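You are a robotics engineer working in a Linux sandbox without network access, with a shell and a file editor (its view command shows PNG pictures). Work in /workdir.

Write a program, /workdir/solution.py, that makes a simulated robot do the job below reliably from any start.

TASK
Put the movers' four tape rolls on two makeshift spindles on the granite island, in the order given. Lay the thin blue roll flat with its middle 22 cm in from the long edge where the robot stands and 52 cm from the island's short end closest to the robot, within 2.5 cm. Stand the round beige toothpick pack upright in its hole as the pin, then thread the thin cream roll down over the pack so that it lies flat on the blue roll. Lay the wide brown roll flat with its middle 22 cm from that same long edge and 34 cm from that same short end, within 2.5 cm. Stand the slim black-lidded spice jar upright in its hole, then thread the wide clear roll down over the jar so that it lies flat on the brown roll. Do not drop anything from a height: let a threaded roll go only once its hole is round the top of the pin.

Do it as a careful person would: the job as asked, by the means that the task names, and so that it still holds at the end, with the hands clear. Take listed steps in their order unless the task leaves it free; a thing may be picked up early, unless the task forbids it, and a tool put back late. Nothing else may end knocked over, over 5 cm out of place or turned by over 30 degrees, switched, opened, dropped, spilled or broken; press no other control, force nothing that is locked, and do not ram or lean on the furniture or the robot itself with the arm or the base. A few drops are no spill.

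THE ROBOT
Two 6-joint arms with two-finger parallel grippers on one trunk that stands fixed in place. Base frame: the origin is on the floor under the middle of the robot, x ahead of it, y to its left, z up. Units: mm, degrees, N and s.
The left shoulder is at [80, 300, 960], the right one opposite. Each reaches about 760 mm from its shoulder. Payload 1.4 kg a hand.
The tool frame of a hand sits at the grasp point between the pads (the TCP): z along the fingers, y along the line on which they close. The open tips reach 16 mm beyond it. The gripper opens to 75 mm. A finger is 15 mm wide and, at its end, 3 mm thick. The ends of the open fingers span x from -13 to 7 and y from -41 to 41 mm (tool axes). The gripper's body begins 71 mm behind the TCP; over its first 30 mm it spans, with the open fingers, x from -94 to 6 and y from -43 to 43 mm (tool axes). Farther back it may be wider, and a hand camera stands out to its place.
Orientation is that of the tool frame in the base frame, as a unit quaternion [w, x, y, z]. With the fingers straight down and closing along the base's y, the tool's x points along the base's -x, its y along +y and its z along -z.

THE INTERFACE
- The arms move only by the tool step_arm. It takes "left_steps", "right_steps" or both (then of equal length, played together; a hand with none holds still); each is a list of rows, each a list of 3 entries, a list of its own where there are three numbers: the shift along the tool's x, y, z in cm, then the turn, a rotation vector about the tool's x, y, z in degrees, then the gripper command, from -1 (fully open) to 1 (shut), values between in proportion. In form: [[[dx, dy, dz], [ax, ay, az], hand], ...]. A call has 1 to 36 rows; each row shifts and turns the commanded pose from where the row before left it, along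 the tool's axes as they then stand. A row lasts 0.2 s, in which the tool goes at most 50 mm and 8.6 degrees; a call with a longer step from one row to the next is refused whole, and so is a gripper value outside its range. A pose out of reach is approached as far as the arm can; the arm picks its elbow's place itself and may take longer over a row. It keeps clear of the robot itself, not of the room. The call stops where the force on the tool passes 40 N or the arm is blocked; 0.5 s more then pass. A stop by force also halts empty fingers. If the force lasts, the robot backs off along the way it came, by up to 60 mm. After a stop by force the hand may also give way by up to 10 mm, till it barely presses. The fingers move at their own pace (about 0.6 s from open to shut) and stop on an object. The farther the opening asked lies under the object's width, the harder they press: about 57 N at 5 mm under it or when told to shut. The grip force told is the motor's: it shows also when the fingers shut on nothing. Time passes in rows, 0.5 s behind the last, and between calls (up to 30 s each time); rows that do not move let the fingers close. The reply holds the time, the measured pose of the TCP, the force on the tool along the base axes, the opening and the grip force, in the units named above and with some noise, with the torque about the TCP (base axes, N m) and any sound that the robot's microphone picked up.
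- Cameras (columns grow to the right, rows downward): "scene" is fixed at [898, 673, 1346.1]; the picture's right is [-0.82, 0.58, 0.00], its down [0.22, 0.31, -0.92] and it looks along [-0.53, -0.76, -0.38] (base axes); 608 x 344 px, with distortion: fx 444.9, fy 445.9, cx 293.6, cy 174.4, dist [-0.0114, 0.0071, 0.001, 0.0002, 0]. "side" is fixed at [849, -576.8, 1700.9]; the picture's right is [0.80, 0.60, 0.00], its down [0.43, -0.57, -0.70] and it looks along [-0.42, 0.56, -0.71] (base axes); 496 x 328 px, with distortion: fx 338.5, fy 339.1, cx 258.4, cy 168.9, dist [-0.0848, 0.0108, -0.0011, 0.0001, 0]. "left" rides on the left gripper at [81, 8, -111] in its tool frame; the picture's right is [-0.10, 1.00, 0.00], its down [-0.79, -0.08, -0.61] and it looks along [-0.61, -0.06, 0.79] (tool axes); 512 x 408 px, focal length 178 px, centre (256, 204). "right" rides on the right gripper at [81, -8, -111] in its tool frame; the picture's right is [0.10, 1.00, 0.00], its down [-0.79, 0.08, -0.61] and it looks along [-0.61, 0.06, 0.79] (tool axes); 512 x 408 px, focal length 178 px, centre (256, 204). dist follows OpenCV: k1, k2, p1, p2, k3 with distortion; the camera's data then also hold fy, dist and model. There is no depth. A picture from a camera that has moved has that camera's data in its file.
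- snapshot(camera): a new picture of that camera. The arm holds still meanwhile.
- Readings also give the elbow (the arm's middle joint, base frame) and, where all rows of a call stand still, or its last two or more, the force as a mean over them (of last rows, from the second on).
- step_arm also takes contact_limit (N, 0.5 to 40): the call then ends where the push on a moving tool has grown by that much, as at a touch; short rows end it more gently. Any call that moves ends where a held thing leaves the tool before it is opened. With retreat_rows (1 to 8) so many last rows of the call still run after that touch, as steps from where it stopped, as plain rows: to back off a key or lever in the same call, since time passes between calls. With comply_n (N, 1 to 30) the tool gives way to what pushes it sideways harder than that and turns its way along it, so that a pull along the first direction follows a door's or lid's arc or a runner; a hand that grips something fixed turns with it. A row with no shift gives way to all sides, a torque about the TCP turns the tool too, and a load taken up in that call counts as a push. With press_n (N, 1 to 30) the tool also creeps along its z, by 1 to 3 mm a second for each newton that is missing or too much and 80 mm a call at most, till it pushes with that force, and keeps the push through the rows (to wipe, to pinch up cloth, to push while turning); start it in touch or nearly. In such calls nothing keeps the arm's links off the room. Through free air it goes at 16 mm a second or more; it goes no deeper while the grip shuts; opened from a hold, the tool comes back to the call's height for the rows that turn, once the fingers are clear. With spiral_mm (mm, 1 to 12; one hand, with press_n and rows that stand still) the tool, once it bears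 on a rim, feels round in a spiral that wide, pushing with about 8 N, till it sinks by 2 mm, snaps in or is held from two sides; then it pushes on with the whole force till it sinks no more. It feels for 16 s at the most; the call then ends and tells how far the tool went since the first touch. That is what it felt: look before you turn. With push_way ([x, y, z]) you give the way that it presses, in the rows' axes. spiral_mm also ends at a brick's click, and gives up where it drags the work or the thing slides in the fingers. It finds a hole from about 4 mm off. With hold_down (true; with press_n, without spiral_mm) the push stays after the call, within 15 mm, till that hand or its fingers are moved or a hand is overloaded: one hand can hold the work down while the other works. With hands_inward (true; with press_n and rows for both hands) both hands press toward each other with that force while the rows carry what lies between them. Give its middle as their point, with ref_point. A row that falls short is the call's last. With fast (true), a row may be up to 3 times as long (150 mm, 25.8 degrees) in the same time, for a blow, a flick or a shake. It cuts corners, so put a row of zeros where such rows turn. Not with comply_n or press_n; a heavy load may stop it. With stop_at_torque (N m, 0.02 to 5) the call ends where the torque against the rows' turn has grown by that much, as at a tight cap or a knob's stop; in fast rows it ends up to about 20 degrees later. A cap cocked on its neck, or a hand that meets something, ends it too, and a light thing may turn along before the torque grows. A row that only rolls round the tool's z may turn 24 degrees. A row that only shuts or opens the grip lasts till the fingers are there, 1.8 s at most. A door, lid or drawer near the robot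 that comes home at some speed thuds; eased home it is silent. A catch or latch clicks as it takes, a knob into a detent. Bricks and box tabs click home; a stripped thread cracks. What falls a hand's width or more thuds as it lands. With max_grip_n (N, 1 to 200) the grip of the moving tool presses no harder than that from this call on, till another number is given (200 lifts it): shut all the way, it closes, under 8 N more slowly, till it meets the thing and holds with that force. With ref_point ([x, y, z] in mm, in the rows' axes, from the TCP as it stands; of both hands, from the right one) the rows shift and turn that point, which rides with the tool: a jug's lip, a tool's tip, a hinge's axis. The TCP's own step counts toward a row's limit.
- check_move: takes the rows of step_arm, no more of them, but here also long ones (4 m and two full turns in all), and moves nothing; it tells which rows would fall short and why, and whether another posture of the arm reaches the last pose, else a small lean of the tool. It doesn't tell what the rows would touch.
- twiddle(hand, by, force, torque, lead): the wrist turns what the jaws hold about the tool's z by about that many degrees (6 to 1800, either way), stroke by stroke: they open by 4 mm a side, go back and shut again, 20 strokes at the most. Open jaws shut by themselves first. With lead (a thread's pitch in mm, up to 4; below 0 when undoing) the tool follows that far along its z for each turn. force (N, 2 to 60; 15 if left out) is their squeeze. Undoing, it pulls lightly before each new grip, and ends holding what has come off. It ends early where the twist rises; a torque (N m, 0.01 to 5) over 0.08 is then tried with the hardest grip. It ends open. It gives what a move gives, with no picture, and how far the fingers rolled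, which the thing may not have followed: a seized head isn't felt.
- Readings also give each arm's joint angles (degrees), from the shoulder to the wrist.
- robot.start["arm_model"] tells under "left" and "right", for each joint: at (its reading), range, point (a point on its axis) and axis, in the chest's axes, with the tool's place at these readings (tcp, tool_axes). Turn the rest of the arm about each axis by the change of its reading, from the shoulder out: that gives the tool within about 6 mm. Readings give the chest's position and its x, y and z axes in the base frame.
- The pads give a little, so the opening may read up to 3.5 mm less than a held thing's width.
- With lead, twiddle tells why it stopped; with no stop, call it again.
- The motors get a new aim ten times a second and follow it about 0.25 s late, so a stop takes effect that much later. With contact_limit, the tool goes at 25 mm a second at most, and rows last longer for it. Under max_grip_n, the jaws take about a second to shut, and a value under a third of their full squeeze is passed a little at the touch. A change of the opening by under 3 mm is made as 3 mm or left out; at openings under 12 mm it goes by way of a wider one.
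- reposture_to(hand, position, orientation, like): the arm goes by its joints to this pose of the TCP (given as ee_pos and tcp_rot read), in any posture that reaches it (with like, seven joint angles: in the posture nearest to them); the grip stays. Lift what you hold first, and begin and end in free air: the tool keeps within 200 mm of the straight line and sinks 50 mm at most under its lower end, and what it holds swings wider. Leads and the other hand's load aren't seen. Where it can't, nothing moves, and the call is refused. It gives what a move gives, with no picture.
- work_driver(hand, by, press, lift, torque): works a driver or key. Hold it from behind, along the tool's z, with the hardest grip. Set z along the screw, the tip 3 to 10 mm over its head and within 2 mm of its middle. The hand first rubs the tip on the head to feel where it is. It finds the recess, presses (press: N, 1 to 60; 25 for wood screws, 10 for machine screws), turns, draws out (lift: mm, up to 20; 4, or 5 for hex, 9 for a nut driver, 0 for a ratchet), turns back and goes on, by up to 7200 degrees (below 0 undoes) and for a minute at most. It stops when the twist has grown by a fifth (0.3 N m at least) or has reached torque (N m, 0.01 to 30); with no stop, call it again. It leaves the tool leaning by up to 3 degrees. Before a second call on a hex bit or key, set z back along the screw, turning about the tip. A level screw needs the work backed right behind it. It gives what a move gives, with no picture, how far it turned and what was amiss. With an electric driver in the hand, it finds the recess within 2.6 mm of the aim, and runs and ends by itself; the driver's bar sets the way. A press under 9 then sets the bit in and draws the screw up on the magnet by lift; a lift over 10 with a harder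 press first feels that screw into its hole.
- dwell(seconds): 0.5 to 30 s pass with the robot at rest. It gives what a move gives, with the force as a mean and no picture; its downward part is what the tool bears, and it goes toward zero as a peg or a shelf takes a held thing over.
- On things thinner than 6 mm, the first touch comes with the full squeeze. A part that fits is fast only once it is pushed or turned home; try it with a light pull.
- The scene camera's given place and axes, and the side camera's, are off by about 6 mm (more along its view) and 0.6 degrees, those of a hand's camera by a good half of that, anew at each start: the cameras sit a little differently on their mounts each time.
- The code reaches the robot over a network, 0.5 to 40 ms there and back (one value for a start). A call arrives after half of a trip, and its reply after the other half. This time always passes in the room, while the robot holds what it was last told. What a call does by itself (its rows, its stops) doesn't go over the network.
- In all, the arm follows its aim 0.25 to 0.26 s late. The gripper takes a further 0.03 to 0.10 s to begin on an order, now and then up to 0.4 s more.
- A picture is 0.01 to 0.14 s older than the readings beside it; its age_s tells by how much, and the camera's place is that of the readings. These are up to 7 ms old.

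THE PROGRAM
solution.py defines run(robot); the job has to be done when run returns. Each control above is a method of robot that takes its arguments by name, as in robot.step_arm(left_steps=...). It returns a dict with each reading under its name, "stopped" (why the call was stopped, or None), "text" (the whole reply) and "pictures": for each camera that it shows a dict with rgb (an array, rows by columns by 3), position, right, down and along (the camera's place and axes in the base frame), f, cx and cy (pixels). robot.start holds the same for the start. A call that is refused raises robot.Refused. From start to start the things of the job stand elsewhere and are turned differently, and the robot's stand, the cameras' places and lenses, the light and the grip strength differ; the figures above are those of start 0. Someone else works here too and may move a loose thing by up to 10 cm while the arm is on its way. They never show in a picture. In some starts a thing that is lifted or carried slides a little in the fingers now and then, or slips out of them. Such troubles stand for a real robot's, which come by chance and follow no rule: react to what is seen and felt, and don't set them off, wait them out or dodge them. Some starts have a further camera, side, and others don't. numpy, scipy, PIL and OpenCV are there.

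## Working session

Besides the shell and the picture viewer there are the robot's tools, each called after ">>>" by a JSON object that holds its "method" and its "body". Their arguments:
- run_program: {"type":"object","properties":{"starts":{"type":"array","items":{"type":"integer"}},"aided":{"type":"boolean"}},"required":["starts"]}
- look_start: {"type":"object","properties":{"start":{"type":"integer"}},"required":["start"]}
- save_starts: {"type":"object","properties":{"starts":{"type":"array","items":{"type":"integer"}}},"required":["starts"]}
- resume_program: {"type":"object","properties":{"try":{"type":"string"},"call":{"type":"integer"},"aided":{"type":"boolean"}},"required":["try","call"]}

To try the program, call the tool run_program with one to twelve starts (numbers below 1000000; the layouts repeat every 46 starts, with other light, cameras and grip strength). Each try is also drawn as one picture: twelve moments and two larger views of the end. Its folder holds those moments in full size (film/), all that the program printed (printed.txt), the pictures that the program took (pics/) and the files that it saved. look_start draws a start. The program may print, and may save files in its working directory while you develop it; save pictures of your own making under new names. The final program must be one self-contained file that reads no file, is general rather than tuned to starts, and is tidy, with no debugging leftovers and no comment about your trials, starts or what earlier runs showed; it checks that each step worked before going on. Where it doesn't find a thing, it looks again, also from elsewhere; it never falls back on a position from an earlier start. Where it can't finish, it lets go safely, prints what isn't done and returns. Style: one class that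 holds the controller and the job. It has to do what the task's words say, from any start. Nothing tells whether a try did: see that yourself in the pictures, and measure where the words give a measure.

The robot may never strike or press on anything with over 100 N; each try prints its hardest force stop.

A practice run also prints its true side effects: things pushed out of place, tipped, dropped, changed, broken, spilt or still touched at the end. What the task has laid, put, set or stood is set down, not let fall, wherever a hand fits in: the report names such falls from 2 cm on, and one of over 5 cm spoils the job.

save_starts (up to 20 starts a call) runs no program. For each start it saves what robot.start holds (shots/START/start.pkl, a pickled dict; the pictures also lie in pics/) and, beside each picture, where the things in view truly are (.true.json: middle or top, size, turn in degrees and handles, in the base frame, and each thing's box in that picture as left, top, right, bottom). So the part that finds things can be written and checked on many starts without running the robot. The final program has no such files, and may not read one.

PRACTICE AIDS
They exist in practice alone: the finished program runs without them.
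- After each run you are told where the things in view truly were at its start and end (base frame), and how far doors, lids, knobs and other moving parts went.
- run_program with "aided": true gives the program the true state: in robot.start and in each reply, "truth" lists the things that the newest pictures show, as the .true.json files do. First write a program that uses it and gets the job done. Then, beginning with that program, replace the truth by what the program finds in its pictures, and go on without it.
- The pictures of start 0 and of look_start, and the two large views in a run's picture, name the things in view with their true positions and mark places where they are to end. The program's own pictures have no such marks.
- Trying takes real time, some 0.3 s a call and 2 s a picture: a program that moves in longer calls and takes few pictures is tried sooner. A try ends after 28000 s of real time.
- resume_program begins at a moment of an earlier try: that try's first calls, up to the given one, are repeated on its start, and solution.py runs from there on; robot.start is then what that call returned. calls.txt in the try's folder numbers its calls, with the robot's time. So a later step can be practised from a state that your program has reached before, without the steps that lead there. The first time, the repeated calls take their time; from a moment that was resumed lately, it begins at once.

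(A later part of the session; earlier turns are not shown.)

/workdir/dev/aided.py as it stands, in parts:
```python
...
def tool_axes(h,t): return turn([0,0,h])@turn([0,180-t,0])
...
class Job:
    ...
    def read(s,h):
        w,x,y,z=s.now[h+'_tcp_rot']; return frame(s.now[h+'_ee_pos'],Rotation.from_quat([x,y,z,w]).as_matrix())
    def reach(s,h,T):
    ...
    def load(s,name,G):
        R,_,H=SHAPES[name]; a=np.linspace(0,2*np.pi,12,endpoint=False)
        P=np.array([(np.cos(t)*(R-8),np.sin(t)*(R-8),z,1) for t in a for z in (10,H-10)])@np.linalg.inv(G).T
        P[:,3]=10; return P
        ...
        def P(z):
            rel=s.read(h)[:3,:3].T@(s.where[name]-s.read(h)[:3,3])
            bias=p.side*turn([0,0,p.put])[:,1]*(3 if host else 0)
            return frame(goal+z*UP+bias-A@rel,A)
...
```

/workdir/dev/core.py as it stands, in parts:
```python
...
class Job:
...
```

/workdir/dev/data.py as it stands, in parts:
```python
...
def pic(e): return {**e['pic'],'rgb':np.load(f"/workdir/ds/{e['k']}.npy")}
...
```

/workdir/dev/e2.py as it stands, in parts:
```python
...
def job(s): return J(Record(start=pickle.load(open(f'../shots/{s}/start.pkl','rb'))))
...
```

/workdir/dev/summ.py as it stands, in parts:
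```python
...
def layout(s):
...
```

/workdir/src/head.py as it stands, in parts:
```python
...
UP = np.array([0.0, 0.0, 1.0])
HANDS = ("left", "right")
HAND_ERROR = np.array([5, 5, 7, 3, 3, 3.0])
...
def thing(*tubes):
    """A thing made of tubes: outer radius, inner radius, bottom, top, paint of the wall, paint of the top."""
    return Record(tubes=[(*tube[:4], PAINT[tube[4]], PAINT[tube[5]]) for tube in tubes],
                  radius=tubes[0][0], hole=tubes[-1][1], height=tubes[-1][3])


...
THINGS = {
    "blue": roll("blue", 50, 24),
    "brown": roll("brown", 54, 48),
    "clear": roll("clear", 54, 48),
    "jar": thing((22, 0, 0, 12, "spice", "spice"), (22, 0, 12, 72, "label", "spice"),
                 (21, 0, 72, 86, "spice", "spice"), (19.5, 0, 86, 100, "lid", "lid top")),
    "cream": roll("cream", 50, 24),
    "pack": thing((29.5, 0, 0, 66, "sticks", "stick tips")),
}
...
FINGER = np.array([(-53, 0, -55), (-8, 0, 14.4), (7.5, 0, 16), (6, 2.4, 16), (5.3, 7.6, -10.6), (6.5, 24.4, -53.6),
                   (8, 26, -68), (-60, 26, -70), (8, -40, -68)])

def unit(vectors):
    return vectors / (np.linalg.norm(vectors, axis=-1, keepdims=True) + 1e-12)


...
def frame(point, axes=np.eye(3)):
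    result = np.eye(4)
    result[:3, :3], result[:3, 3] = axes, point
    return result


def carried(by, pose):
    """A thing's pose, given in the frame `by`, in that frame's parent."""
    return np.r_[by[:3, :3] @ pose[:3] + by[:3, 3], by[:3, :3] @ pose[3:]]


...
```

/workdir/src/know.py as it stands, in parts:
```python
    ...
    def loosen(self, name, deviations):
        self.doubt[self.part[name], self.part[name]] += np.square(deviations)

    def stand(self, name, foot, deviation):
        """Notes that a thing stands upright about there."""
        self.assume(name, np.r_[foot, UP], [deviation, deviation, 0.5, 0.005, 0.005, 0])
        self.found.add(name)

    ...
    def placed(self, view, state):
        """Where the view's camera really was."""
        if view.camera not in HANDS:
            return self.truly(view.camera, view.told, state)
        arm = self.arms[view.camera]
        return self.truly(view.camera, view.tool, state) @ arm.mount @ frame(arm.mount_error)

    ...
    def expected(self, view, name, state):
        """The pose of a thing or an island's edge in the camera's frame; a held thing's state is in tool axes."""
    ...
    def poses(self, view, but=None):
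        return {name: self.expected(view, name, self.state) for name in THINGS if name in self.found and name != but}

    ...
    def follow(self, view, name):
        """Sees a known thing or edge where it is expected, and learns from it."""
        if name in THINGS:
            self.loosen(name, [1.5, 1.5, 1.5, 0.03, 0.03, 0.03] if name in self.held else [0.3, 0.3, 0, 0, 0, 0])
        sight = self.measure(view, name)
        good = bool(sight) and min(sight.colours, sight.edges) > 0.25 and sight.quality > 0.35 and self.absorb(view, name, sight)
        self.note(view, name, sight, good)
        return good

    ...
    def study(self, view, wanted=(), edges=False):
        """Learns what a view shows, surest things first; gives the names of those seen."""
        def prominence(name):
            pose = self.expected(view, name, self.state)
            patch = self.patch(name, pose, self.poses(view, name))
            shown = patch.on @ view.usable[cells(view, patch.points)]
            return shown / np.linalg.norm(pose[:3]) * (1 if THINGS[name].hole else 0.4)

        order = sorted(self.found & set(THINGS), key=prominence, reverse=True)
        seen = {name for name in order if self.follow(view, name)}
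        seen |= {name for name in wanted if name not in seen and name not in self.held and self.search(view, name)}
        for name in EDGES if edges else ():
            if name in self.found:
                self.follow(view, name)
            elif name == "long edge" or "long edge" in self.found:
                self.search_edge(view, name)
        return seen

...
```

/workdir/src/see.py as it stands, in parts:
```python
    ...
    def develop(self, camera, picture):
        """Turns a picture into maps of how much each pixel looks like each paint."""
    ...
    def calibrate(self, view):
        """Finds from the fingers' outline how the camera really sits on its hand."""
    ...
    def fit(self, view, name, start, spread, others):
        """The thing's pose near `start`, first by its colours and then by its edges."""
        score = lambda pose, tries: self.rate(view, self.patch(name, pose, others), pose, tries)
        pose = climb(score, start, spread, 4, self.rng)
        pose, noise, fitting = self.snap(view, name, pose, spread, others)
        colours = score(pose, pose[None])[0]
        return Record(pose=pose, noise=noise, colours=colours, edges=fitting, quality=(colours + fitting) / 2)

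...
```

```bash
cd /workdir/src; python - <<'EOF'
s=open('head.py').read()
s=s.replace("(8, 26, -68), (-60, 26, -70), (8, -40, -68)])","(8, 24, -66), (-60, 24, -70)])")
open('head.py','w').write(s)
s=open('know.py').read()
s=s.replace('''        seen = {name for name in order if self.follow(view, name)}
''','''        seen = {name for name in order if self.follow(view, name)}
        if view.camera in HANDS and seen <= set(self.held):
            self.loosen(view.camera, 1.5 * HAND_ERROR)
            seen |= {name for name in order if name not in self.held and self.follow(view, name)}
''')
s=s.replace('''            self.loosen(name, [1.5, 1.5, 1.5, 0.03, 0.03, 0.03] if''','''            self.loosen(name, [1, 1, 1, 0.025, 0.025, 0.025] if''')
open('know.py','w').write(s)
EOF
cat head.py init.py see.py know.py > ../dev/core.py; cd ../dev
cat > e7.py <<'EOF'
from e2 import *
import core
# fit held/near pins from the true pose with other things pinned at truth; print the bias
def one(run):
    E=[e for e in D if e['run']==run]; j=job(E[0]['start']); out=[]; cal=set()
    for e in E:
        h=e['cam']; tag=e['tag']; n=tag.split()[0]
        if h not in HANDS or not(tag in('survey','blue far','brown far') or n==NAME and tag.split()[1] in('far','near','lifted','over','aligned','down','done')): continue
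        j.now=e['state']; j.txt=''; j.found=set()
        for k in THINGS:
            if not e['tilt'][k] or k==n: j.stand(k,e['where'][k],.3)
        v=j.develop(h,pic(e))
        if h not in cal: j.calibrate(v); cal.add(h); v=j.develop(h,pic(e))
        for k in ('blue','brown','clear','cream','jar'):
            if k!=n and k in j.found: j.follow(v,k)
        if n!=NAME: continue
        for vi,var in enumerate(VARS):
            core.THINGS[n]=var; r=j.expected(v,n,j.state); S=np.diag([16,16,16,.002,.002,.002]); si=j.fit(v,n,r,S,j.poses(v,n))
            w=carried(j.placed(v,j.state),si.pose); d=w[:3]+w[3:]*20-e['where'][n]-UP*20; u=unit((e['where'][n]-v.told[:3,3])*[1,1,0])
            out.append((vi,tag,[d@u,d@np.cross(UP,u),d[2],np.degrees(w[3:]@u),100*si.colours,100*si.edges]))
    return out
NAME='pack'; P_=lambda r,a,b:thing((r,0,a,b,'sticks','stick tips'))
VARS=[P_(29.5,0,66),P_(30,0,66),P_(30,0,64),P_(31,0,66),P_(29,1,64),P_(29.5,0,62)]
if __name__=='__main__':
    with Pool(2) as P: R=sum(P.map(one,sorted({e['run'] for e in D if e['run'][0]=='0' and e['start'] not in(12,21,3)}),1),[])
    for vi in range(len(VARS)):
        print(VARS[vi].tubes)
        for tag in dict.fromkeys(r[1] for r in R):
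            X=np.array([r[2] for r in R if r[0]==vi and r[1]==tag]); print('   ',f'{tag:14s}',np.median(X,0),X.std(0)[:4])
EOF
export OMP_NUM_THREADS=1; python e7.py
```

```text
[(29.5, 0, 0, 66, 13, 14)]
    pack far       [ 0.2 -1.3  0.7  0.8 56.4 50.7] [1.1 1.3 0.5 0.8]
    pack near      [-3.7  0.4  3.  -1.4 61.8 48. ] [1.5 0.9 0.9 1.4]
    pack lifted    [-3.4  0.8  2.7 -1.1 72.5 56. ] [1.1 0.9 1.6 1.7]
    pack over      [-2.9 -0.6  3.3 -1.2 74.3 53.2] [1.9 0.6 1.9 2.2]
    pack aligned   [-2.8  0.1  2.7 -1.7 74.6 53.6] [1.7 0.8 1.3 1.9]
    pack down      [-4.7  0.6  3.4 -1.  61.3 49.5] [4.8 1.4 1.1 1.7]
    pack done      [-2.6 -1.2  0.6  1.4 57.4 59.5] [2.  0.4 1.  1. ]
[(30, 0, 0, 66, 13, 14)]
    pack far       [ 0.9 -1.1  0.6  0.8 57.3 54.5] [1.7 1.  0.8 1. ]
    pack near      [-2.4 -0.5  2.9 -0.7 64.7 55.1] [0.8 0.5 0.6 1. ]
    pack lifted    [-2.3  0.1  2.1 -1.  73.1 59.5] [0.9 0.7 1.3 2.2]
    pack over      [-2.3 -0.4  3.3 -0.5 75.5 59.9] [1.7 0.4 1.6 1.8]
    pack aligned   [-2.9  0.   2.6 -1.1 75.7 59.6] [1.4 0.5 1.6 2.6]
    pack down      [-4.5  0.1  3.7 -0.8 61.2 53. ] [4.8 1.2 1.5 1.6]
    pack done      [-1.8 -1.   1.2  1.8 58.2 62.5] [2.3 0.6 1.  1.1]
[(30, 0, 0, 64, 13, 14)]
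    pack far       [-2.1 -0.8  2.7  1.2 60.  56.2] [1.4 0.8 0.5 0.6]
    pack near      [-4.4 -0.4  4.  -0.7 67.8 57.5] [0.8 0.4 0.6 1.2]
    pack lifted    [-4.5 -0.1  3.5 -1.2 73.6 62. ] [1.  0.6 1.3 1.2]
    pack over      [-4.1  0.2  3.9 -0.4 77.8 61.9] [0.5 0.3 0.8 1.1]
    pack aligned   [-4.5 -0.   4.2 -0.3 76.6 64.7] [1.1 0.4 1.2 1.3]
    pack down      [-3.5  0.3  5.7 -1.6 63.3 57.2] [4.3 1.2 1.5 0.9]
    pack done      [-1.4 -0.8  3.2  1.8 59.1 59.8] [2.7 0.7 1.1 1.1]
[(31, 0, 0, 66, 13, 14)]
    pack far       [ 2.8 -0.9  0.   1.6 59.3 57.9] [1.2 0.6 0.8 0.8]
    pack near      [ 0.8 -0.7  2.2 -0.1 68.9 58.4] [0.7 0.4 0.9 0.9]
    pack lifted    [-0.4 -0.5  2.1 -0.3 73.2 62.4] [1.1 0.6 1.2 1.4]
    pack over      [-0.6  0.1  2.5  0.8 78.3 64.9] [1.  0.2 0.8 0.9]
    pack aligned   [-0.8  0.2  2.4  0.2 76.  64.4] [0.8 0.5 0.6 0.8]
    pack down      [ 0.2  0.2  3.4 -0.9 64.  62.1] [2.5 0.8 0.9 1.1]
    pack done      [ 2.2 -0.5  0.4  1.9 59.2 63.2] [2.  0.3 1.1 1.3]
[(29, 0, 1, 64, 13, 14)]
    pack far       [-6.5 -1.   3.3  0.8 58.3 53.6] [1.6 1.1 0.5 0.5]
    pack near      [-8.8 -0.2  4.1 -1.7 70.9 52.3] [1.4 0.5 0.5 1.3]
    pack lifted    [-7.9  0.4  3.2 -1.8 74.4 59.2] [0.9 0.6 2.2 2.1]
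    pack over      [-7.4 -0.1  4.5 -0.2 77.  59.6] [1.8 0.9 1.7 0.9]
    pack aligned   [-7.5 -0.1  3.  -0.3 76.4 61.1] [2.5 0.6 2.  1.7]
    pack down      [-0.3  0.2  5.8 -1.7 64.3 50. ] [4.5 1.3 0.9 1.5]
    pack done      [-2.8 -1.7  3.   1.2 57.4 56. ] [2.6 0.5 0.9 1. ]
[(29.5, 0, 0, 62, 13, 14)]
    pack far       [-7.6 -0.8  5.6  1.4 60.7 55.9] [1.2 0.8 0.4 0.6]
    pack near      [-8.1 -0.4  5.6 -1.5 65.4 60.8] [1.2 0.4 0.4 1.2]
    pack lifted    [-7.3 -0.   5.3 -0.8 74.3 60.1] [0.5 0.6 1.  1.1]
    pack over      [-7.5  0.3  5.8 -0.1 76.7 59.9] [0.9 0.8 1.3 1.3]
    pack aligned   [-8.2 -0.   5.8 -0.2 77.2 62.6] [1.6 1.  1.5 0.8]
    pack down      [-5.9  0.3  7.2 -1.2 65.8 48.4] [4.1 1.2 1.5 0.9]
    pack done      [-2.6 -1.1  5.   1.5 58.3 59.7] [3.  0.6 1.  1.1]
```

```bash
cd /workdir/src; sed -i 's/"pack": thing((29.5, 0, 0, 66,/"pack": thing((30.7, 0, 1.5, 67,/' head.py; cat head.py init.py see.py know.py > ../dev/core.py; cd ../dev; python - <<'EOF'
import pickle,numpy as np,aided
from aided import *
from summ import layout
np.set_printoptions(precision=1,suppress=True,linewidth=200)
j=Job(Box(start=pickle.load(open('../shots/7/start.pkl','rb')))); a=j.arms['left']; print(a,abs(a.links))
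for t in (50,60,65,70,74,77,80,83,86,89):
    row=[]
    for z in (940,970,995,1003,1010,1030,1060):
        r=np.arange(500,800.); T=np.array([frame([a.base[0]+x,a.base[1],z],tool_axes(0,t)) for x in r]); ok=j.reach('left',T)>0; row.append(r[ok].max())
    print(t,row,'cam centre below TCP',round(88*np.sin(np.radians(t))-120*np.cos(np.radians(t))))
for k in ('jar','pack','clear','cream','brown','blue'):
    print(k,sorted([(int(min(np.hypot(*(layout(s)[k]-[60,y])) for y in(300,-300))),s) for s in range(34)])[::-1][:12])
EOF
export OMP_NUM_THREADS=1; python e5.py | grep "pack\|jar\|done\|survey"
```

```text
namespace(base=array([ 60.1, 300.2]), shoulder=(19.999999999999993+960.1j), links=array([ 34.9+261.7j, 234.7 -92.6j,  -1.1 -74.j ]), wrist=array([ -44. ,   -0. , -166.3]), at=array([  7.6, 117.7,  55.6]), range=array([[-88., 118.],
       [  2., 175.],
       [-88.,  88.]])) [264.  252.3  74. ]
50 [np.float64(663.0), np.float64(652.0), np.float64(641.0), np.float64(637.0), np.float64(633.0), np.float64(622.0), np.float64(604.0)] cam centre below TCP -10
60 [np.float64(703.0), np.float64(694.0), np.float64(684.0), np.float64(681.0), np.float64(678.0), np.float64(669.0), np.float64(653.0)] cam centre below TCP 16
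65 [np.float64(721.0), np.float64(712.0), np.float64(704.0), np.float64(701.0), np.float64(698.0), np.float64(690.0), np.float64(675.0)] cam centre below TCP 29
70 [np.float64(736.0), np.float64(729.0), np.float64(722.0), np.float64(719.0), np.float64(717.0), np.float64(709.0), np.float64(696.0)] cam centre below TCP 42
74 [np.float64(747.0), np.float64(741.0), np.float64(734.0), np.float64(732.0), np.float64(730.0), np.float64(723.0), np.float64(711.0)] cam centre below TCP 52
77 [np.float64(754.0), np.float64(749.0), np.float64(743.0), np.float64(741.0), np.float64(739.0), np.float64(732.0), np.float64(721.0)] cam centre below TCP 59
80 [np.float64(761.0), np.float64(756.0), np.float64(751.0), np.float64(749.0), np.float64(747.0), np.float64(741.0), np.float64(731.0)] cam centre below TCP 66
83 [np.float64(766.0), np.float64(762.0), np.float64(758.0), np.float64(756.0), np.float64(754.0), np.float64(749.0), np.float64(739.0)] cam centre below TCP 73
86 [np.float64(771.0), np.float64(768.0), np.float64(764.0), np.float64(762.0), np.float64(761.0), np.float64(756.0), np.float64(747.0)] cam centre below TCP 79
89 [np.float64(775.0), np.float64(772.0), np.float64(769.0), np.float64(767.0), np.float64(766.0), np.float64(762.0), np.float64(754.0)] cam centre below TCP 86
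jar [(771, 15), (769, 7), (754, 23), (752, 17), (731, 24), (731, 14), (730, 16), (709, 12), (708, 33), (703, 18), (697, 20), (696, 6)]
pack [(703, 33), (690, 17), (683, 27), (680, 18), (677, 22), (676, 24), (673, 26), (673, 20), (665, 7), (665, 4), (665, 2), (663, 11)]
clear [(599, 17), (597, 23), (593, 24), (585, 18), (584, 15), (572, 10), (572, 6), (567, 4), (564, 27), (564, 14), (563, 33), (563, 12)]
cream [(602, 33), (595, 18), (590, 24), (581, 23), (581, 22), (571, 26), (569, 30), (566, 14), (564, 4), (561, 11), (561, 10), (560, 6)]
brown [(548, 7), (530, 16), (529, 3), (509, 17), (497, 33), (470, 30), (461, 6), (455, 15), (447, 9), (446, 23), (446, 14), (442, 18)]
blue [(549, 4), (534, 22), (489, 33), (484, 18), (480, 32), (477, 10), (473, 27), (466, 28), (465, 24), (464, 7), (464, 2), (454, 9)]
survey         seen 14/14 mean[ 1.4 -3.8  0. ] max[ 3.5 12.5  0. ] tilt 0
blue done      seen 7/7 mean[-0.4 -0.5 -0. ] max[1.7 1.3 0.1] tilt 0
pack far       seen 7/7 mean[ 0.3 -1.1  0.2] max[0.9 1.7 0.4] tilt 0
pack near      seen 7/7 mean[ 0.2 -1.1  0.3] max[0.7 1.7 0.4] tilt 0
pack at        seen 7/7 mean[ 0.  -1.2  0.3] max[0.6 2.1 0.4] tilt 0
pack shut      seen 7/7 mean[-0.8 -0.7  1.2] max[2.4 1.4 3.8] tilt 2
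pack lifted    seen 7/7 mean[-1.4 -1.   1.2] max[2.6 2.1 4.4] tilt 2
pack over      seen 7/7 mean[-2.1 -0.9  1.6] max[4.1 1.7 5.5] tilt 2
pack aligned   seen 7/7 mean[-2.2 -1.   1.6] max[4.7 2.2 5.3] tilt 1
pack down      seen 7/7 mean[-1.3 -0.3  1.6] max[3.2 1.  4.6] tilt 2
pack open      seen 7/7 mean[-0.5 -1.   0.2] max[1.5 2.9 0.6] tilt 0
pack done      seen 7/7 mean[-0.6 -1.2  0.1] max[2.2 2.6 0.4] tilt 0
cream done     seen 7/7 mean[-0.1 -1.3  0.2] max[0.4 3.  0.2] tilt 0
brown done     seen 7/7 mean[ 0.4  0.6 -0.1] max[1.  2.1 0.3] tilt 0
jar far        seen 6/7 mean[1.3 0.6 0.2] max[2.  2.2 0.4] tilt 0
jar near       seen 6/7 mean[1.5 0.8 0.2] max[2.  2.1 0.4] tilt 0
jar at         seen 5/7 mean[1.5 0.8 0.2] max[2.1 2.2 0.4] tilt 0
jar shut       seen 4/7 mean[1.5 0.1 0.8] max[3.  1.6 2. ] tilt 6
jar lifted     seen 4/7 mean[-1.6 -0.3  1.7] max[5.4 4.1 3.1] tilt 3
jar over       seen 4/7 mean[ 0.5 -0.3  0.4] max[4.9 2.4 2.3] tilt 4
jar aligned    seen 4/7 mean[ 1.7 -0.6  0.7] max[4.3 1.6 2.8] tilt 4
jar down       seen 2/7 mean[ 1.1 -0.8  1.9] max[4.4 4.2 3.2] tilt 6
jar open       seen 2/7 mean[ 1.  -1.2  0. ] max[6.3 5.1 0.1] tilt 0
jar done       seen 7/7 mean[-1.2  0.6 -0. ] max[2.9 2.3 0.1] tilt 0
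clear done     seen 7/7 mean[ 0.4 -0.1  0.1] max[1.6 1.4 0.3] tilt 0
```

```bash
cd /workdir; ls; ls src dev runs | head -120; cat src/head.py src/init.py
```

```text
dev
ds
pics
runs
shots
solution.py
src
start0
view
dev:
__pycache__
aided.py
core.py
data.py
e1.py
e2.py
e3.py
e4.py
e5.py
e6.py
e7.py
geo.py
grid.py
kin.py
label.py
mont.py
plan0.py
showlog.py
summ.py
t1.py
t10.py
t11.py
t12.py
t13.py
t14.py
t2.py
t3.py
t4.py
t5.py
t6.py
t7.py
t8.py
t9.py
track.py

runs:
002_start4
004_start0
005_start1
006_start0
006_start4
007_start12
007_start16
007_start21
007_start27
007_start3
007_start33
007_start6
007_start8

src:
head.py
init.py
know.py
see.py
"""Threads four tape rolls on two makeshift spindles on the granite island.

Things are round, so a pose is six numbers: the middle of the foot and the axis. One Kalman filter holds
these poses, the island's corner and the error of every camera. Units are mm and degrees.
"""
import itertools
from types import SimpleNamespace as Record

import cv2
import numpy as np
from scipy.spatial import KDTree
from scipy.spatial.transform import Rotation

TOP, SLAB = 914.0, 30.0
UP = np.array([0.0, 0.0, 1.0])
HANDS = ("left", "right")
HAND_ERROR = np.array([5, 5, 7, 3, 3, 3.0])
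HAND_DRIFT = np.array([1.8, 1.8, 1.8, 0.4, 0.4, 0.4])
CAMERA_ERROR = np.array([6, 6, 6, 0.5, 0.5, 0.5])

# The island's edges: a point counted from the corner, and the direction with the top on its right.
EDGES = {"long edge": ((0, -450, 0), (0, 1, 0)), "short end": ((240, 0, 0), (1, 0, 0))}

# Mean and spread of log brightness, warmth, tint and upright stripes, with the granite's colour as zero.
PAINTS = {
    "granite": ((0, 0, 0, -0.45), (0.11, 0.04, 0.012, 0.45)),
    "shade": ((-0.3, 0.02, 0.015, -0.4), (0.2, 0.06, 0.025, 0.55)),
    "glare": ((0.3, -0.11, -0.01, -0.3), (0.16, 0.06, 0.016, 0.6)),
    "blue": ((-0.65, -0.56, -0.12, -0.4), (0.25, 0.1, 0.07, 0.8)),
    "blue top": ((-0.15, -0.52, -0.09, -0.4), (0.2, 0.14, 0.08, 0.9)),
    "cream": ((0, -0.045, -0.029, -0.5), (0.17, 0.026, 0.009, 0.6)),
    "cream top": ((0.43, -0.09, -0.043, -0.5), (0.09, 0.03, 0.015, 0.9)),
    "brown": ((-0.72, 0.45, 0.01, -0.2), (0.17, 0.09, 0.025, 0.8)),
    "brown top": ((-0.22, 0.3, 0.025, -0.6), (0.17, 0.13, 0.028, 0.8)),
    "clear": ((-0.3, 0.35, -0.125, -0.3), (0.17, 0.06, 0.025, 0.8)),
    "clear top": ((0.17, 0.24, -0.125, -0.6), (0.11, 0.09, 0.035, 0.9)),
    "card": ((-0.55, 0.165, -0.01, -0.6), (0.22, 0.04, 0.018, 0.7)),
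    "card top": ((0.07, 0.14, -0.045, -0.6), (0.15, 0.08, 0.03, 1.0)),
    "sticks": ((-0.1, -0.01, 0.002, 0.65), (0.17, 0.027, 0.01, 0.55)),
    "stick tips": ((0.45, -0.09, -0.03, -0.2), (0.07, 0.028, 0.024, 0.6)),
    "label": ((0.13, -0.14, -0.005, -0.1), (0.2, 0.04, 0.022, 0.8)),
    "spice": ((-0.78, 0.11, 0.55, -0.3), (0.24, 0.1, 0.17, 0.9)),
    "lid": ((-1.1, -0.13, 0.02, -0.4), (0.28, 0.09, 0.07, 1.0)),
    "lid top": ((-0.6, -0.21, -0.005, -0.6), (0.2, 0.05, 0.025, 0.8)),
}
UNGLARED = np.float32([-0.05, 0.026, 0])
PAINT = {name: index for index, name in enumerate(PAINTS)}
SHARED = (PAINT["card"], PAINT["card top"])
STONE, NOTHING = len(PAINTS), len(PAINTS) + 1


def thing(*tubes):
    """A thing made of tubes: outer radius, inner radius, bottom, top, paint of the wall, paint of the top."""
    return Record(tubes=[(*tube[:4], PAINT[tube[4]], PAINT[tube[5]]) for tube in tubes],
                  radius=tubes[0][0], hole=tubes[-1][1], height=tubes[-1][3])


def roll(paint, radius, height):
    top = paint + " top"
    return thing((radius, 44, 1.4, height - 1.4, paint, top), (44, 41, 0, height, top, top),
                 (41, 38, 0, height, "card", "card top"))


THINGS = {
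    "blue": roll("blue", 50, 24),
    "brown": roll("brown", 54, 48),
    "clear": roll("clear", 54, 48),
    "jar": thing((22, 0, 0, 12, "spice", "spice"), (22, 0, 12, 72, "label", "spice"),
                 (21, 0, 72, 86, "spice", "spice"), (19.5, 0, 86, 100, "lid", "lid top")),
    "cream": roll("cream", 50, 24),
    "pack": thing((30.7, 0, 1.5, 67, "sticks", "stick tips")),
}

# One finger's outline as the hand camera sees it, in tool axes with y counted from the pad.
FINGER = np.array([(-53, 0, -55), (-8, 0, 14.4), (7.5, 0, 16), (6, 2.4, 16), (5.3, 7.6, -10.6), (6.5, 24.4, -53.6),
                   (8, 24, -66), (-60, 24, -70)])


def unit(vectors):
    return vectors / (np.linalg.norm(vectors, axis=-1, keepdims=True) + 1e-12)


def turn(rotation_vector):
    return Rotation.from_rotvec(rotation_vector, degrees=True).as_matrix()


def frame(point, axes=np.eye(3)):
    result = np.eye(4)
    result[:3, :3], result[:3, 3] = axes, point
    return result


def carried(by, pose):
    """A thing's pose, given in the frame `by`, in that frame's parent."""
    return np.r_[by[:3, :3] @ pose[:3] + by[:3, 3], by[:3, :3] @ pose[3:]]


def blur(image, sigma):
    return cv2.GaussianBlur(image, (0, 0), sigma)


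def project(view, points):
    depth = points[..., 2:]
    return np.where(depth > 5, points[..., :2] / np.maximum(depth, 5) * view.focal + view.centre, -99)


def cells(view, points):
    """Row and column of the pixels that show the points; those outside land on the unusable border."""
    scale = view.focal / np.maximum(points[..., 2], 0.01)
    return tuple(np.clip(points[..., i] * scale + float(view.centre[i] + 0.5), 0, size - 1).astype(np.int32)
                 for i, size in zip((1, 0), view.usable.shape))


def sample(image, pixels):
    return cv2.remap(image, pixels.astype(np.float32), None, cv2.INTER_LINEAR, borderMode=cv2.BORDER_REPLICATE)


def cast(name, pose, rays):
    """How far along each ray from the camera it meets the thing, and the paint there."""
    foot, axis, shape = pose[:3], unit(pose[3:]), THINGS[name]
    depth, paint = np.full(len(rays), np.inf), np.full(len(rays), NOTHING)
    middle = foot + axis * shape.height / 2
    if middle @ middle - np.max(unit(rays) @ middle, initial=0) ** 2 > shape.radius ** 2 + shape.height ** 2 / 4:
        return depth, paint
    eye_height, rise = -foot @ axis, rays @ axis + 1e-9
    eye, flat = -foot - eye_height * axis, rays - rise[:, None] * axis
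    a, b = (flat ** 2).sum(1) + 1e-9, flat @ eye

    def within(radius):
        root = np.sqrt(np.maximum(b * b - a * (eye @ eye - radius ** 2), 0))
        return (-b - root) / a, (-b + root) / a

    for outer, inner, bottom, top, wall, face in shape.tubes:
        ends = (bottom - eye_height) / rise, (top - eye_height) / rise
        enter, leave = within(outer)
        enter, leave = np.maximum(enter, np.minimum(*ends)), np.minimum(leave, np.maximum(*ends))
        hole = within(inner)
        enter = np.where((enter > hole[0]) & (enter < hole[1]), hole[1], enter)
        hit = (enter > 0) & (enter < leave) & (enter < depth)
        depth[hit], paint[hit] = enter[hit], np.where(enter == ends[1], face, wall)[hit]
    return depth, paint


def climb(score, start, spread, rounds, rng):
    """Cross-entropy search for the best score; `score` gets the present guess and the tries round it."""
    best, scatter = start, 2 * spread
    for _ in range(rounds):
        tries = best + rng.standard_normal((240, len(start))) @ np.linalg.cholesky(scatter).T
        surprise = ((tries - start) * np.linalg.solve(spread, (tries - start).T).T).sum(1)
        elite = tries[np.argsort(0.004 * surprise - score(best, tries))[:14]]
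        best, scatter = elite.mean(0), 1.5 * np.cov(elite.T) + 0.1 * scatter
    return best


class Job:
    def __init__(self, robot):
        self.robot, self.now, self.rng = robot, robot.start, np.random.default_rng(0)
        pictures = robot.start["pictures"]
        self.fixed = [camera for camera in pictures if camera not in HANDS]
        self.part = {name: 6 * i + np.arange(6) for i, name in enumerate([*THINGS, *HANDS, *self.fixed])}
        size = 6 * len(self.part) + 3
        self.part.update({name: [size - 1 - i] for i, name in enumerate([*EDGES, "yaw"])})
        self.state, self.doubt = np.zeros(size), np.zeros((size, size))
        self.found, self.held, self.granite, self.arms = set(), {}, {}, {}
        self.assume("long edge", 300, 300)
        self.assume("short end", 250, 300)
        self.assume("yaw", 0, 0.5)
        for camera in self.fixed:
            self.assume(camera, 0, CAMERA_ERROR)
        for hand in HANDS:
            self.assume(hand, 0, HAND_ERROR)
            tool = self.reading(hand)
            self.arms[hand] = Record(mount=np.linalg.inv(tool) @ self.camera_frame(pictures[hand]),
                                     mount_error=np.zeros(3), seen_at=tool)

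    def reading(self, hand):
        w, x, y, z = self.now[hand + "_tcp_rot"]
        return frame(self.now[hand + "_ee_pos"], Rotation.from_quat([x, y, z, w]).as_matrix())
```

```bash
cd /workdir; cat src/see.py
```

```text
    # ---- Pictures

    def develop(self, camera, picture):
        """Turns a picture into maps of how much each pixel looks like each paint."""
        rgb, centre = np.asarray(picture["rgb"]), np.array([picture["cx"], picture["cy"]], float)
        focal = picture["f"]
        if picture.get("dist") is not None:
            lens = lambda fy: np.array([[focal, 0, centre[0]], [0, fy, centre[1]], [0, 0, 1]])
            maps = cv2.initUndistortRectifyMap(lens(picture["fy"]), np.array(picture["dist"], float), None,
                                               lens(focal), rgb.shape[1::-1], cv2.CV_32FC1)
            rgb = cv2.remap(rgb, *maps, cv2.INTER_CUBIC)
        view = Record(camera=camera, focal=focal, centre=centre, told=self.camera_frame(picture),
                      usable=np.pad(np.ones(np.array(rgb.shape[:2]) - 4, bool), 2))
        red, green, blue = np.log(rgb.astype(np.float32) + 12).transpose(2, 0, 1)
        warmth = green - blue
        colour = np.dstack([(red + 2 * green + blue) / 4, warmth, red - green - 0.55 * warmth])
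        fingers = np.zeros(rgb.shape[:2], np.uint8)
        if camera in HANDS:
            view.tool = view.told @ np.linalg.inv(self.arms[camera].mount)
            self.drift(camera, view.tool)
            for outline in self.fingers(camera):
                pixels = project(view, outline - self.arms[camera].mount_error).round().astype(np.int32)
                cv2.fillConvexPoly(fingers, cv2.convexHull(pixels), 1)
            fingers[int(pixels[6, 1]):] = 1
            fingers = cv2.dilate(fingers, np.ones((5, 5), np.uint8))
        place = self.placed(view, self.state)
        top = np.dstack(np.broadcast_arrays(*np.ogrid[390:900:8, -550:170:8], TOP)).reshape(-1, 3)
        top = (top - place[:3, 3]) @ place[:3, :3]
        bare = (view.usable & (fingers == 0))[cells(view, top)]
        bare[bare] = self.scenery(self.poses(view), top[bare])[1] == NOTHING
        if bare.sum() > 150:
            stone = blur(colour, 0.8)[cells(view, top[bare])]
            warmest = np.argsort(stone[:, 1])[int(0.6 * len(stone)):int(0.95 * len(stone))]
            self.granite[camera] = np.median(stone[warmest], 0) - UNGLARED
        view.colour = colour - self.granite.get(camera, np.median(colour, (0, 1)))
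        smooth = blur(view.colour, 0.7)
        grey = (smooth[..., 0] < -0.3) & (abs(smooth[..., 1] + 0.2) < 0.16) & (abs(smooth[..., 2]) < 0.08)
        view.usable &= cv2.dilate(fingers & grey, np.ones((5, 5), np.uint8)) == 0
        view.paints = self.paint_maps([*smooth.transpose(2, 0, 1), self.stripes(view, place[2, :3])])
        return view

    @staticmethod
    def camera_frame(picture):
        axes = np.array([picture["right"], picture["down"], picture["along"]]).T
        return frame(picture["position"], Rotation.from_matrix(axes).as_matrix())

    @staticmethod
    def stripes(view, up):
        """Log ratio of the contrast across the upright direction to that along it."""
        rows, columns = np.indices(view.usable.shape)
        angle = np.arctan2(up[1] - (rows - view.centre[1]) / view.focal * up[2],
                           up[0] - (columns - view.centre[0]) / view.focal * up[2]).astype(np.float32)
        dx, dy = (cv2.Scharr(view.colour[..., 0].copy(), -1, *order) / 32 for order in ((1, 0), (0, 1)))
        across, along = dx * np.sin(angle) - dy * np.cos(angle), dx * np.cos(angle) + dy * np.sin(angle)
        return np.log((blur(abs(across), 1.8) + 0.002) / (blur(abs(along), 1.8) + 0.002))

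    @staticmethod
    def paint_maps(features):
        density = np.array([(1 + sum(((x - m) / s) ** 2 for x, m, s in zip(features, mean, spread)) / 12) ** -8
                            / (34 * float(np.prod(spread))) for mean, spread in PAINTS.values()])
        stone = density[0] + 0.25 * density[1] + 0.1 * density[2]
        warm = np.exp(-((features[1] - 0.03) / 0.13) ** 4 - (features[2] / 0.07) ** 4)
        return np.concatenate([density / (density + stone + 0.5), [warm, 0 * warm]])

    def fingers(self, hand):
        """Both fingers' outlines in the frame of the hand's camera, as it is told."""
        mount = self.arms[hand].mount
        outline = FINGER + [0, self.now[hand + "_grip_width"] / 2, 0]
        return [(outline * [1, side, 1] - mount[:3, 3]) @ mount[:3, :3] for side in (1, -1)]

    def calibrate(self, view):
        """Finds from the fingers' outline how the camera really sits on its hand."""
        steps = np.linspace(0.1, 0.9, 6)[:, None, None]
        points, outward = [], []
        for side, outline in zip((1, -1), self.fingers(view.camera)):
            runs = np.diff(outline[:6], axis=0)
            points.append(outline[:5] + steps * runs)
            outward.append(unit(side * np.cross(runs, points[-1])[..., :2]))
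        points, outward = np.reshape(points, (-1, 3)), np.reshape(outward, (-1, 2))
        light = np.minimum(view.colour[..., 0], -0.3)

        def contrast(_, errors, gap):
            pixels = project(view, points - errors[:, None])
            return 2 * (sample(light, pixels + gap * outward) - sample(light, pixels - gap * outward)).mean(1)

        rough = climb(lambda *args: contrast(*args, 3), np.zeros(3), 9 * np.eye(3), 3, self.rng)
        self.arms[view.camera].mount_error = climb(lambda *args: contrast(*args, 1), rough, 4 * np.eye(3), 5, self.rng)

    # ---- Fitting one thing in one picture; poses are in the camera's frame

    @staticmethod
    def scenery(poses, rays):
        """Depth and paint of the first thing on each ray."""
        depth, paint = np.full(len(rays), np.inf), np.full(len(rays), NOTHING)
        for name, pose in poses.items():
            own_depth, own_paint = cast(name, pose, rays)
            paint, depth = np.where(own_depth < depth, own_paint, paint), np.minimum(own_depth, depth)
        return depth, paint

    def patch(self, name, pose, others):
        """Points on the thing and beside it, with the paint that they should and should not show."""
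        if name in EDGES:
            points, normals = self.outline(name, pose, others)[:2]
            sides = np.array([-0.025, -0.008, 0.008, 0.025])
            on = np.repeat(sides < 0, len(points)) / 120
            return Record(points=np.vstack([points + side * points[:, 2:] * normals for side in sides]),
                          paint=np.full(len(on), STONE), on=on, off=on[::-1])
        shape, axis = THINGS[name], unit(pose[3:])
        middle = pose[:3] + axis * shape.height / 2
        across = unit(np.cross(axis, middle))
        upward = unit(np.cross(middle, across))
        tall = shape.height / 2 * abs(axis @ upward) + shape.radius * abs(axis @ unit(middle))
        count = np.arange(520)
        spots = (2 * np.c_[count / len(count), count * 0.618034 % 1] - 1) * [shape.radius + 10, tall + 10] * 1.15
        rays = middle + spots @ [across, upward]
        depth, paint = cast(name, pose, rays)
        on, cover = np.isfinite(depth), self.scenery(others, rays)[0]
        if not on.any():
            return Record(points=rays, paint=paint, on=0.0 * count, off=0.0 * count)
        weight = on / np.sqrt(np.bincount(paint)[paint]) * np.where(np.isin(paint, SHARED), 0.4, 1)
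        gaps, nearest = KDTree(spots[on]).query(spots[~on])
        paint[~on] = paint[on][nearest]
        off = np.zeros(len(rays))
        off[~on] = np.exp(-gaps / 12)
        return Record(points=rays * np.where(on, depth, 1)[:, None], paint=paint,
                      on=weight / weight.sum() * (depth < cover), off=off / (off.sum() + 1e-9) * np.isinf(cover))

    @staticmethod
    def rate(view, patch, pose, tries):
        """How well the picture shows the patch when its thing is moved from the pose to each try (up to 1)."""
        arms, leans = patch.points - pose[:3], (tries[:, 3:] - pose[3:])[..., None]
        turns = np.eye(3) + leans * pose[3:] - pose[3:, None] * leans.transpose(0, 2, 1)
        rows, columns = cells(view, (turns @ arms.T + tries[:, :3, None]).astype(np.float32).transpose(0, 2, 1))
        usable = view.usable[rows, columns]
        match = view.paints[patch.paint, rows, columns] * usable
        on, off = (match @ weight / (0.7 * (usable @ weight) + 0.3) for weight in (patch.on, patch.off))
        return on - off

    def outline(self, name, pose, others):
        """The thing's visible edges: points, normals, the paints behind and ahead, the length each stands for."""
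        foot, axis = pose[:3], unit(pose[3:])
        if name in EDGES:
            points = foot + np.linspace(-0.92, 0.92, 60)[:, None] * np.linalg.norm(EDGES[name][0]) * axis
            points = points[self.scenery(others, points)[1] == NOTHING]
            return (points, unit(np.cross(axis, points)), *(np.full(len(points), x) for x in (STONE, NOTHING, 6)))
        across = unit(np.cross(axis, foot))
        toward = np.cross(axis, across)
        angles = (np.arange(40)[:, None] + 0.5) * np.pi / 20
        ring, tubes = np.cos(angles) * toward + np.sin(angles) * across, THINGS[name].tubes
        parts = [(foot + radius * ring + height * axis, np.cross(axis, ring), radius * np.pi / 20) for radius, height
                 in sorted({(radius, height) for tube in tubes for radius in tube[:2] if radius for height in tube[2:4]})]
        for (radius, _, bottom, top, *_), side in itertools.product(tubes, (1, -1)):
            near = min(radius / max(-foot @ toward, 1e-6), 1)
            rim = foot + radius * (near * toward + side * np.sqrt(1 - near ** 2) * across)
            heights = np.arange(bottom + 2, top, 4)[:, None]
            parts.append((rim + heights * axis, np.tile(axis, (len(heights), 1)), 4))
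        points, runs = (np.vstack([part[i] for part in parts]) for i in (0, 1))
        normals = np.cross(runs, unit(points))
        lengths = np.concatenate([np.full(len(part[0]), part[2]) for part in parts]) * np.linalg.norm(normals, axis=1)
        normals = unit(normals)
        depth, paint = self.scenery({**others, name: pose}, np.vstack([points - 0.3 * normals, points + 0.3 * normals]))
        behind, ahead = paint.reshape(2, -1)
        seen = (behind != ahead) & ((1 - depth.reshape(2, -1).min(0)) * np.linalg.norm(points, axis=1) < 7)
        return points[seen], normals[seen], behind[seen], ahead[seen], lengths[seen]

    @staticmethod
    def trace(view, points, normals, behind, ahead, reach):
        """For each edge point: how many pixels along its normal the picture has that edge, and how clearly."""
        way, steps = unit(normals[:, :2]), np.arange(-reach - 2, reach + 2.1, 0.5)
        lines = project(view, points)[:, None] + steps[:, None] * way[:, None]
        colour = sum(sample(view.colour, lines + shift * way[:, None, ::-1] * [1, -1]) for shift in (-1.3, 0, 1.3)) / 3
        slope = np.linalg.norm((colour[:, 6:-2] - colour[:, 2:-6]) * [1, 2, 3], axis=2)
        columns, rows = np.clip(lines + 0.5, 0, np.array(view.usable.shape[::-1]) - 1).astype(int).transpose(2, 0, 1)
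        change = view.paints[ahead[:, None], rows, columns] - view.paints[behind[:, None], rows, columns]
        steps = steps[4:-4]
        strength = slope / (slope + 0.15) * np.clip(0.15 + change[:, 8:] - change[:, :-8], 0.02, 1)
        each, best = np.arange(len(points)), (strength * np.exp(-0.5 * (steps / reach) ** 2)).argmax(1)
        nearby = np.clip(best[:, None] + np.arange(-3, 4), 0, len(steps) - 1)
        peak = slope[each[:, None], nearby] ** 4 + 1e-12
        offset = (peak * steps[nearby]).sum(1) / peak.sum(1)
        return offset, np.minimum(3 * strength[each, best], 1), view.usable[rows, columns][:, 3:-3].all(1)

    def snap(self, view, name, start, spread, others):
        """Draws a pose onto the picture's edges; gives it with its covariance and the share of edges that fit."""
        pose, prior, known, fitting = start, np.linalg.inv(2 * spread), 0, 0
        for reach in (4, 3, 2, 2):
            points, normals, behind, ahead, lengths = self.outline(name, pose, others)
            if len(points) < 6:
                break
            offset, clarity, usable = self.trace(view, points, normals, behind, ahead, reach)
            scale = view.focal / np.maximum(points[:, 2], 5)
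            shift = normals * (scale / np.maximum(np.linalg.norm(normals[:, :2], axis=1), 0.1))[:, None]
            arms = points - pose[:3]
            rows = np.c_[shift, shift * (arms @ pose[3:])[:, None] - (shift @ pose[3:])[:, None] * arms]
            share = np.minimum(lengths * scale / 6, 1) * usable
            step = np.zeros(6)
            for _ in range(4):
                agreement = clarity / (1 + ((offset - rows @ step) / (0.3 * reach + 0.3)) ** 2) ** 2
                known = rows.T @ (rows * (share * (agreement + 0.03))[:, None])
                step = np.linalg.solve(known + prior, rows.T @ (share * agreement * offset) + prior @ (start - pose))
            pose, fitting = pose + step, share @ agreement / (share.sum() + 1)
            pose[3:] = unit(pose[3:])
        return pose, np.linalg.inv(known + prior / 100), fitting

    def fit(self, view, name, start, spread, others):
        """The thing's pose near `start`, first by its colours and then by its edges."""
        score = lambda pose, tries: self.rate(view, self.patch(name, pose, others), pose, tries)
        pose = climb(score, start, spread, 4, self.rng)
        pose, noise, fitting = self.snap(view, name, pose, spread, others)
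        colours = score(pose, pose[None])[0]
        return Record(pose=pose, noise=noise, colours=colours, edges=fitting, quality=(colours + fitting) / 2)

    def scan(self, view, name, spots, others):
        """The best looking places for the upright thing among spots on the top."""
        eye = np.linalg.inv(self.placed(view, self.state))
        poses = np.c_[spots @ eye[:3, :3].T + eye[:3, 3], np.tile(eye[:3, 2], (len(spots), 1))]
        poses, spots = (array[view.usable[cells(view, poses[:, :3])] & (poses[:, 2] > 60)] for array in (poses, spots))
        blocks, scores = spots[:, :2] // 80 @ [1, 100], np.zeros(len(spots))
        for block in np.unique(blocks):
            inside = poses[blocks == block]
            scores[blocks == block] = self.rate(view, self.patch(name, inside.mean(0), others), inside.mean(0), inside)
        found = []
        while len(found) < 3 and scores.size and scores.max() > 0.12:
            found.append(spots[scores.argmax()])
            scores[np.linalg.norm(spots - found[-1], axis=1) < 50] = 0
        return found
```

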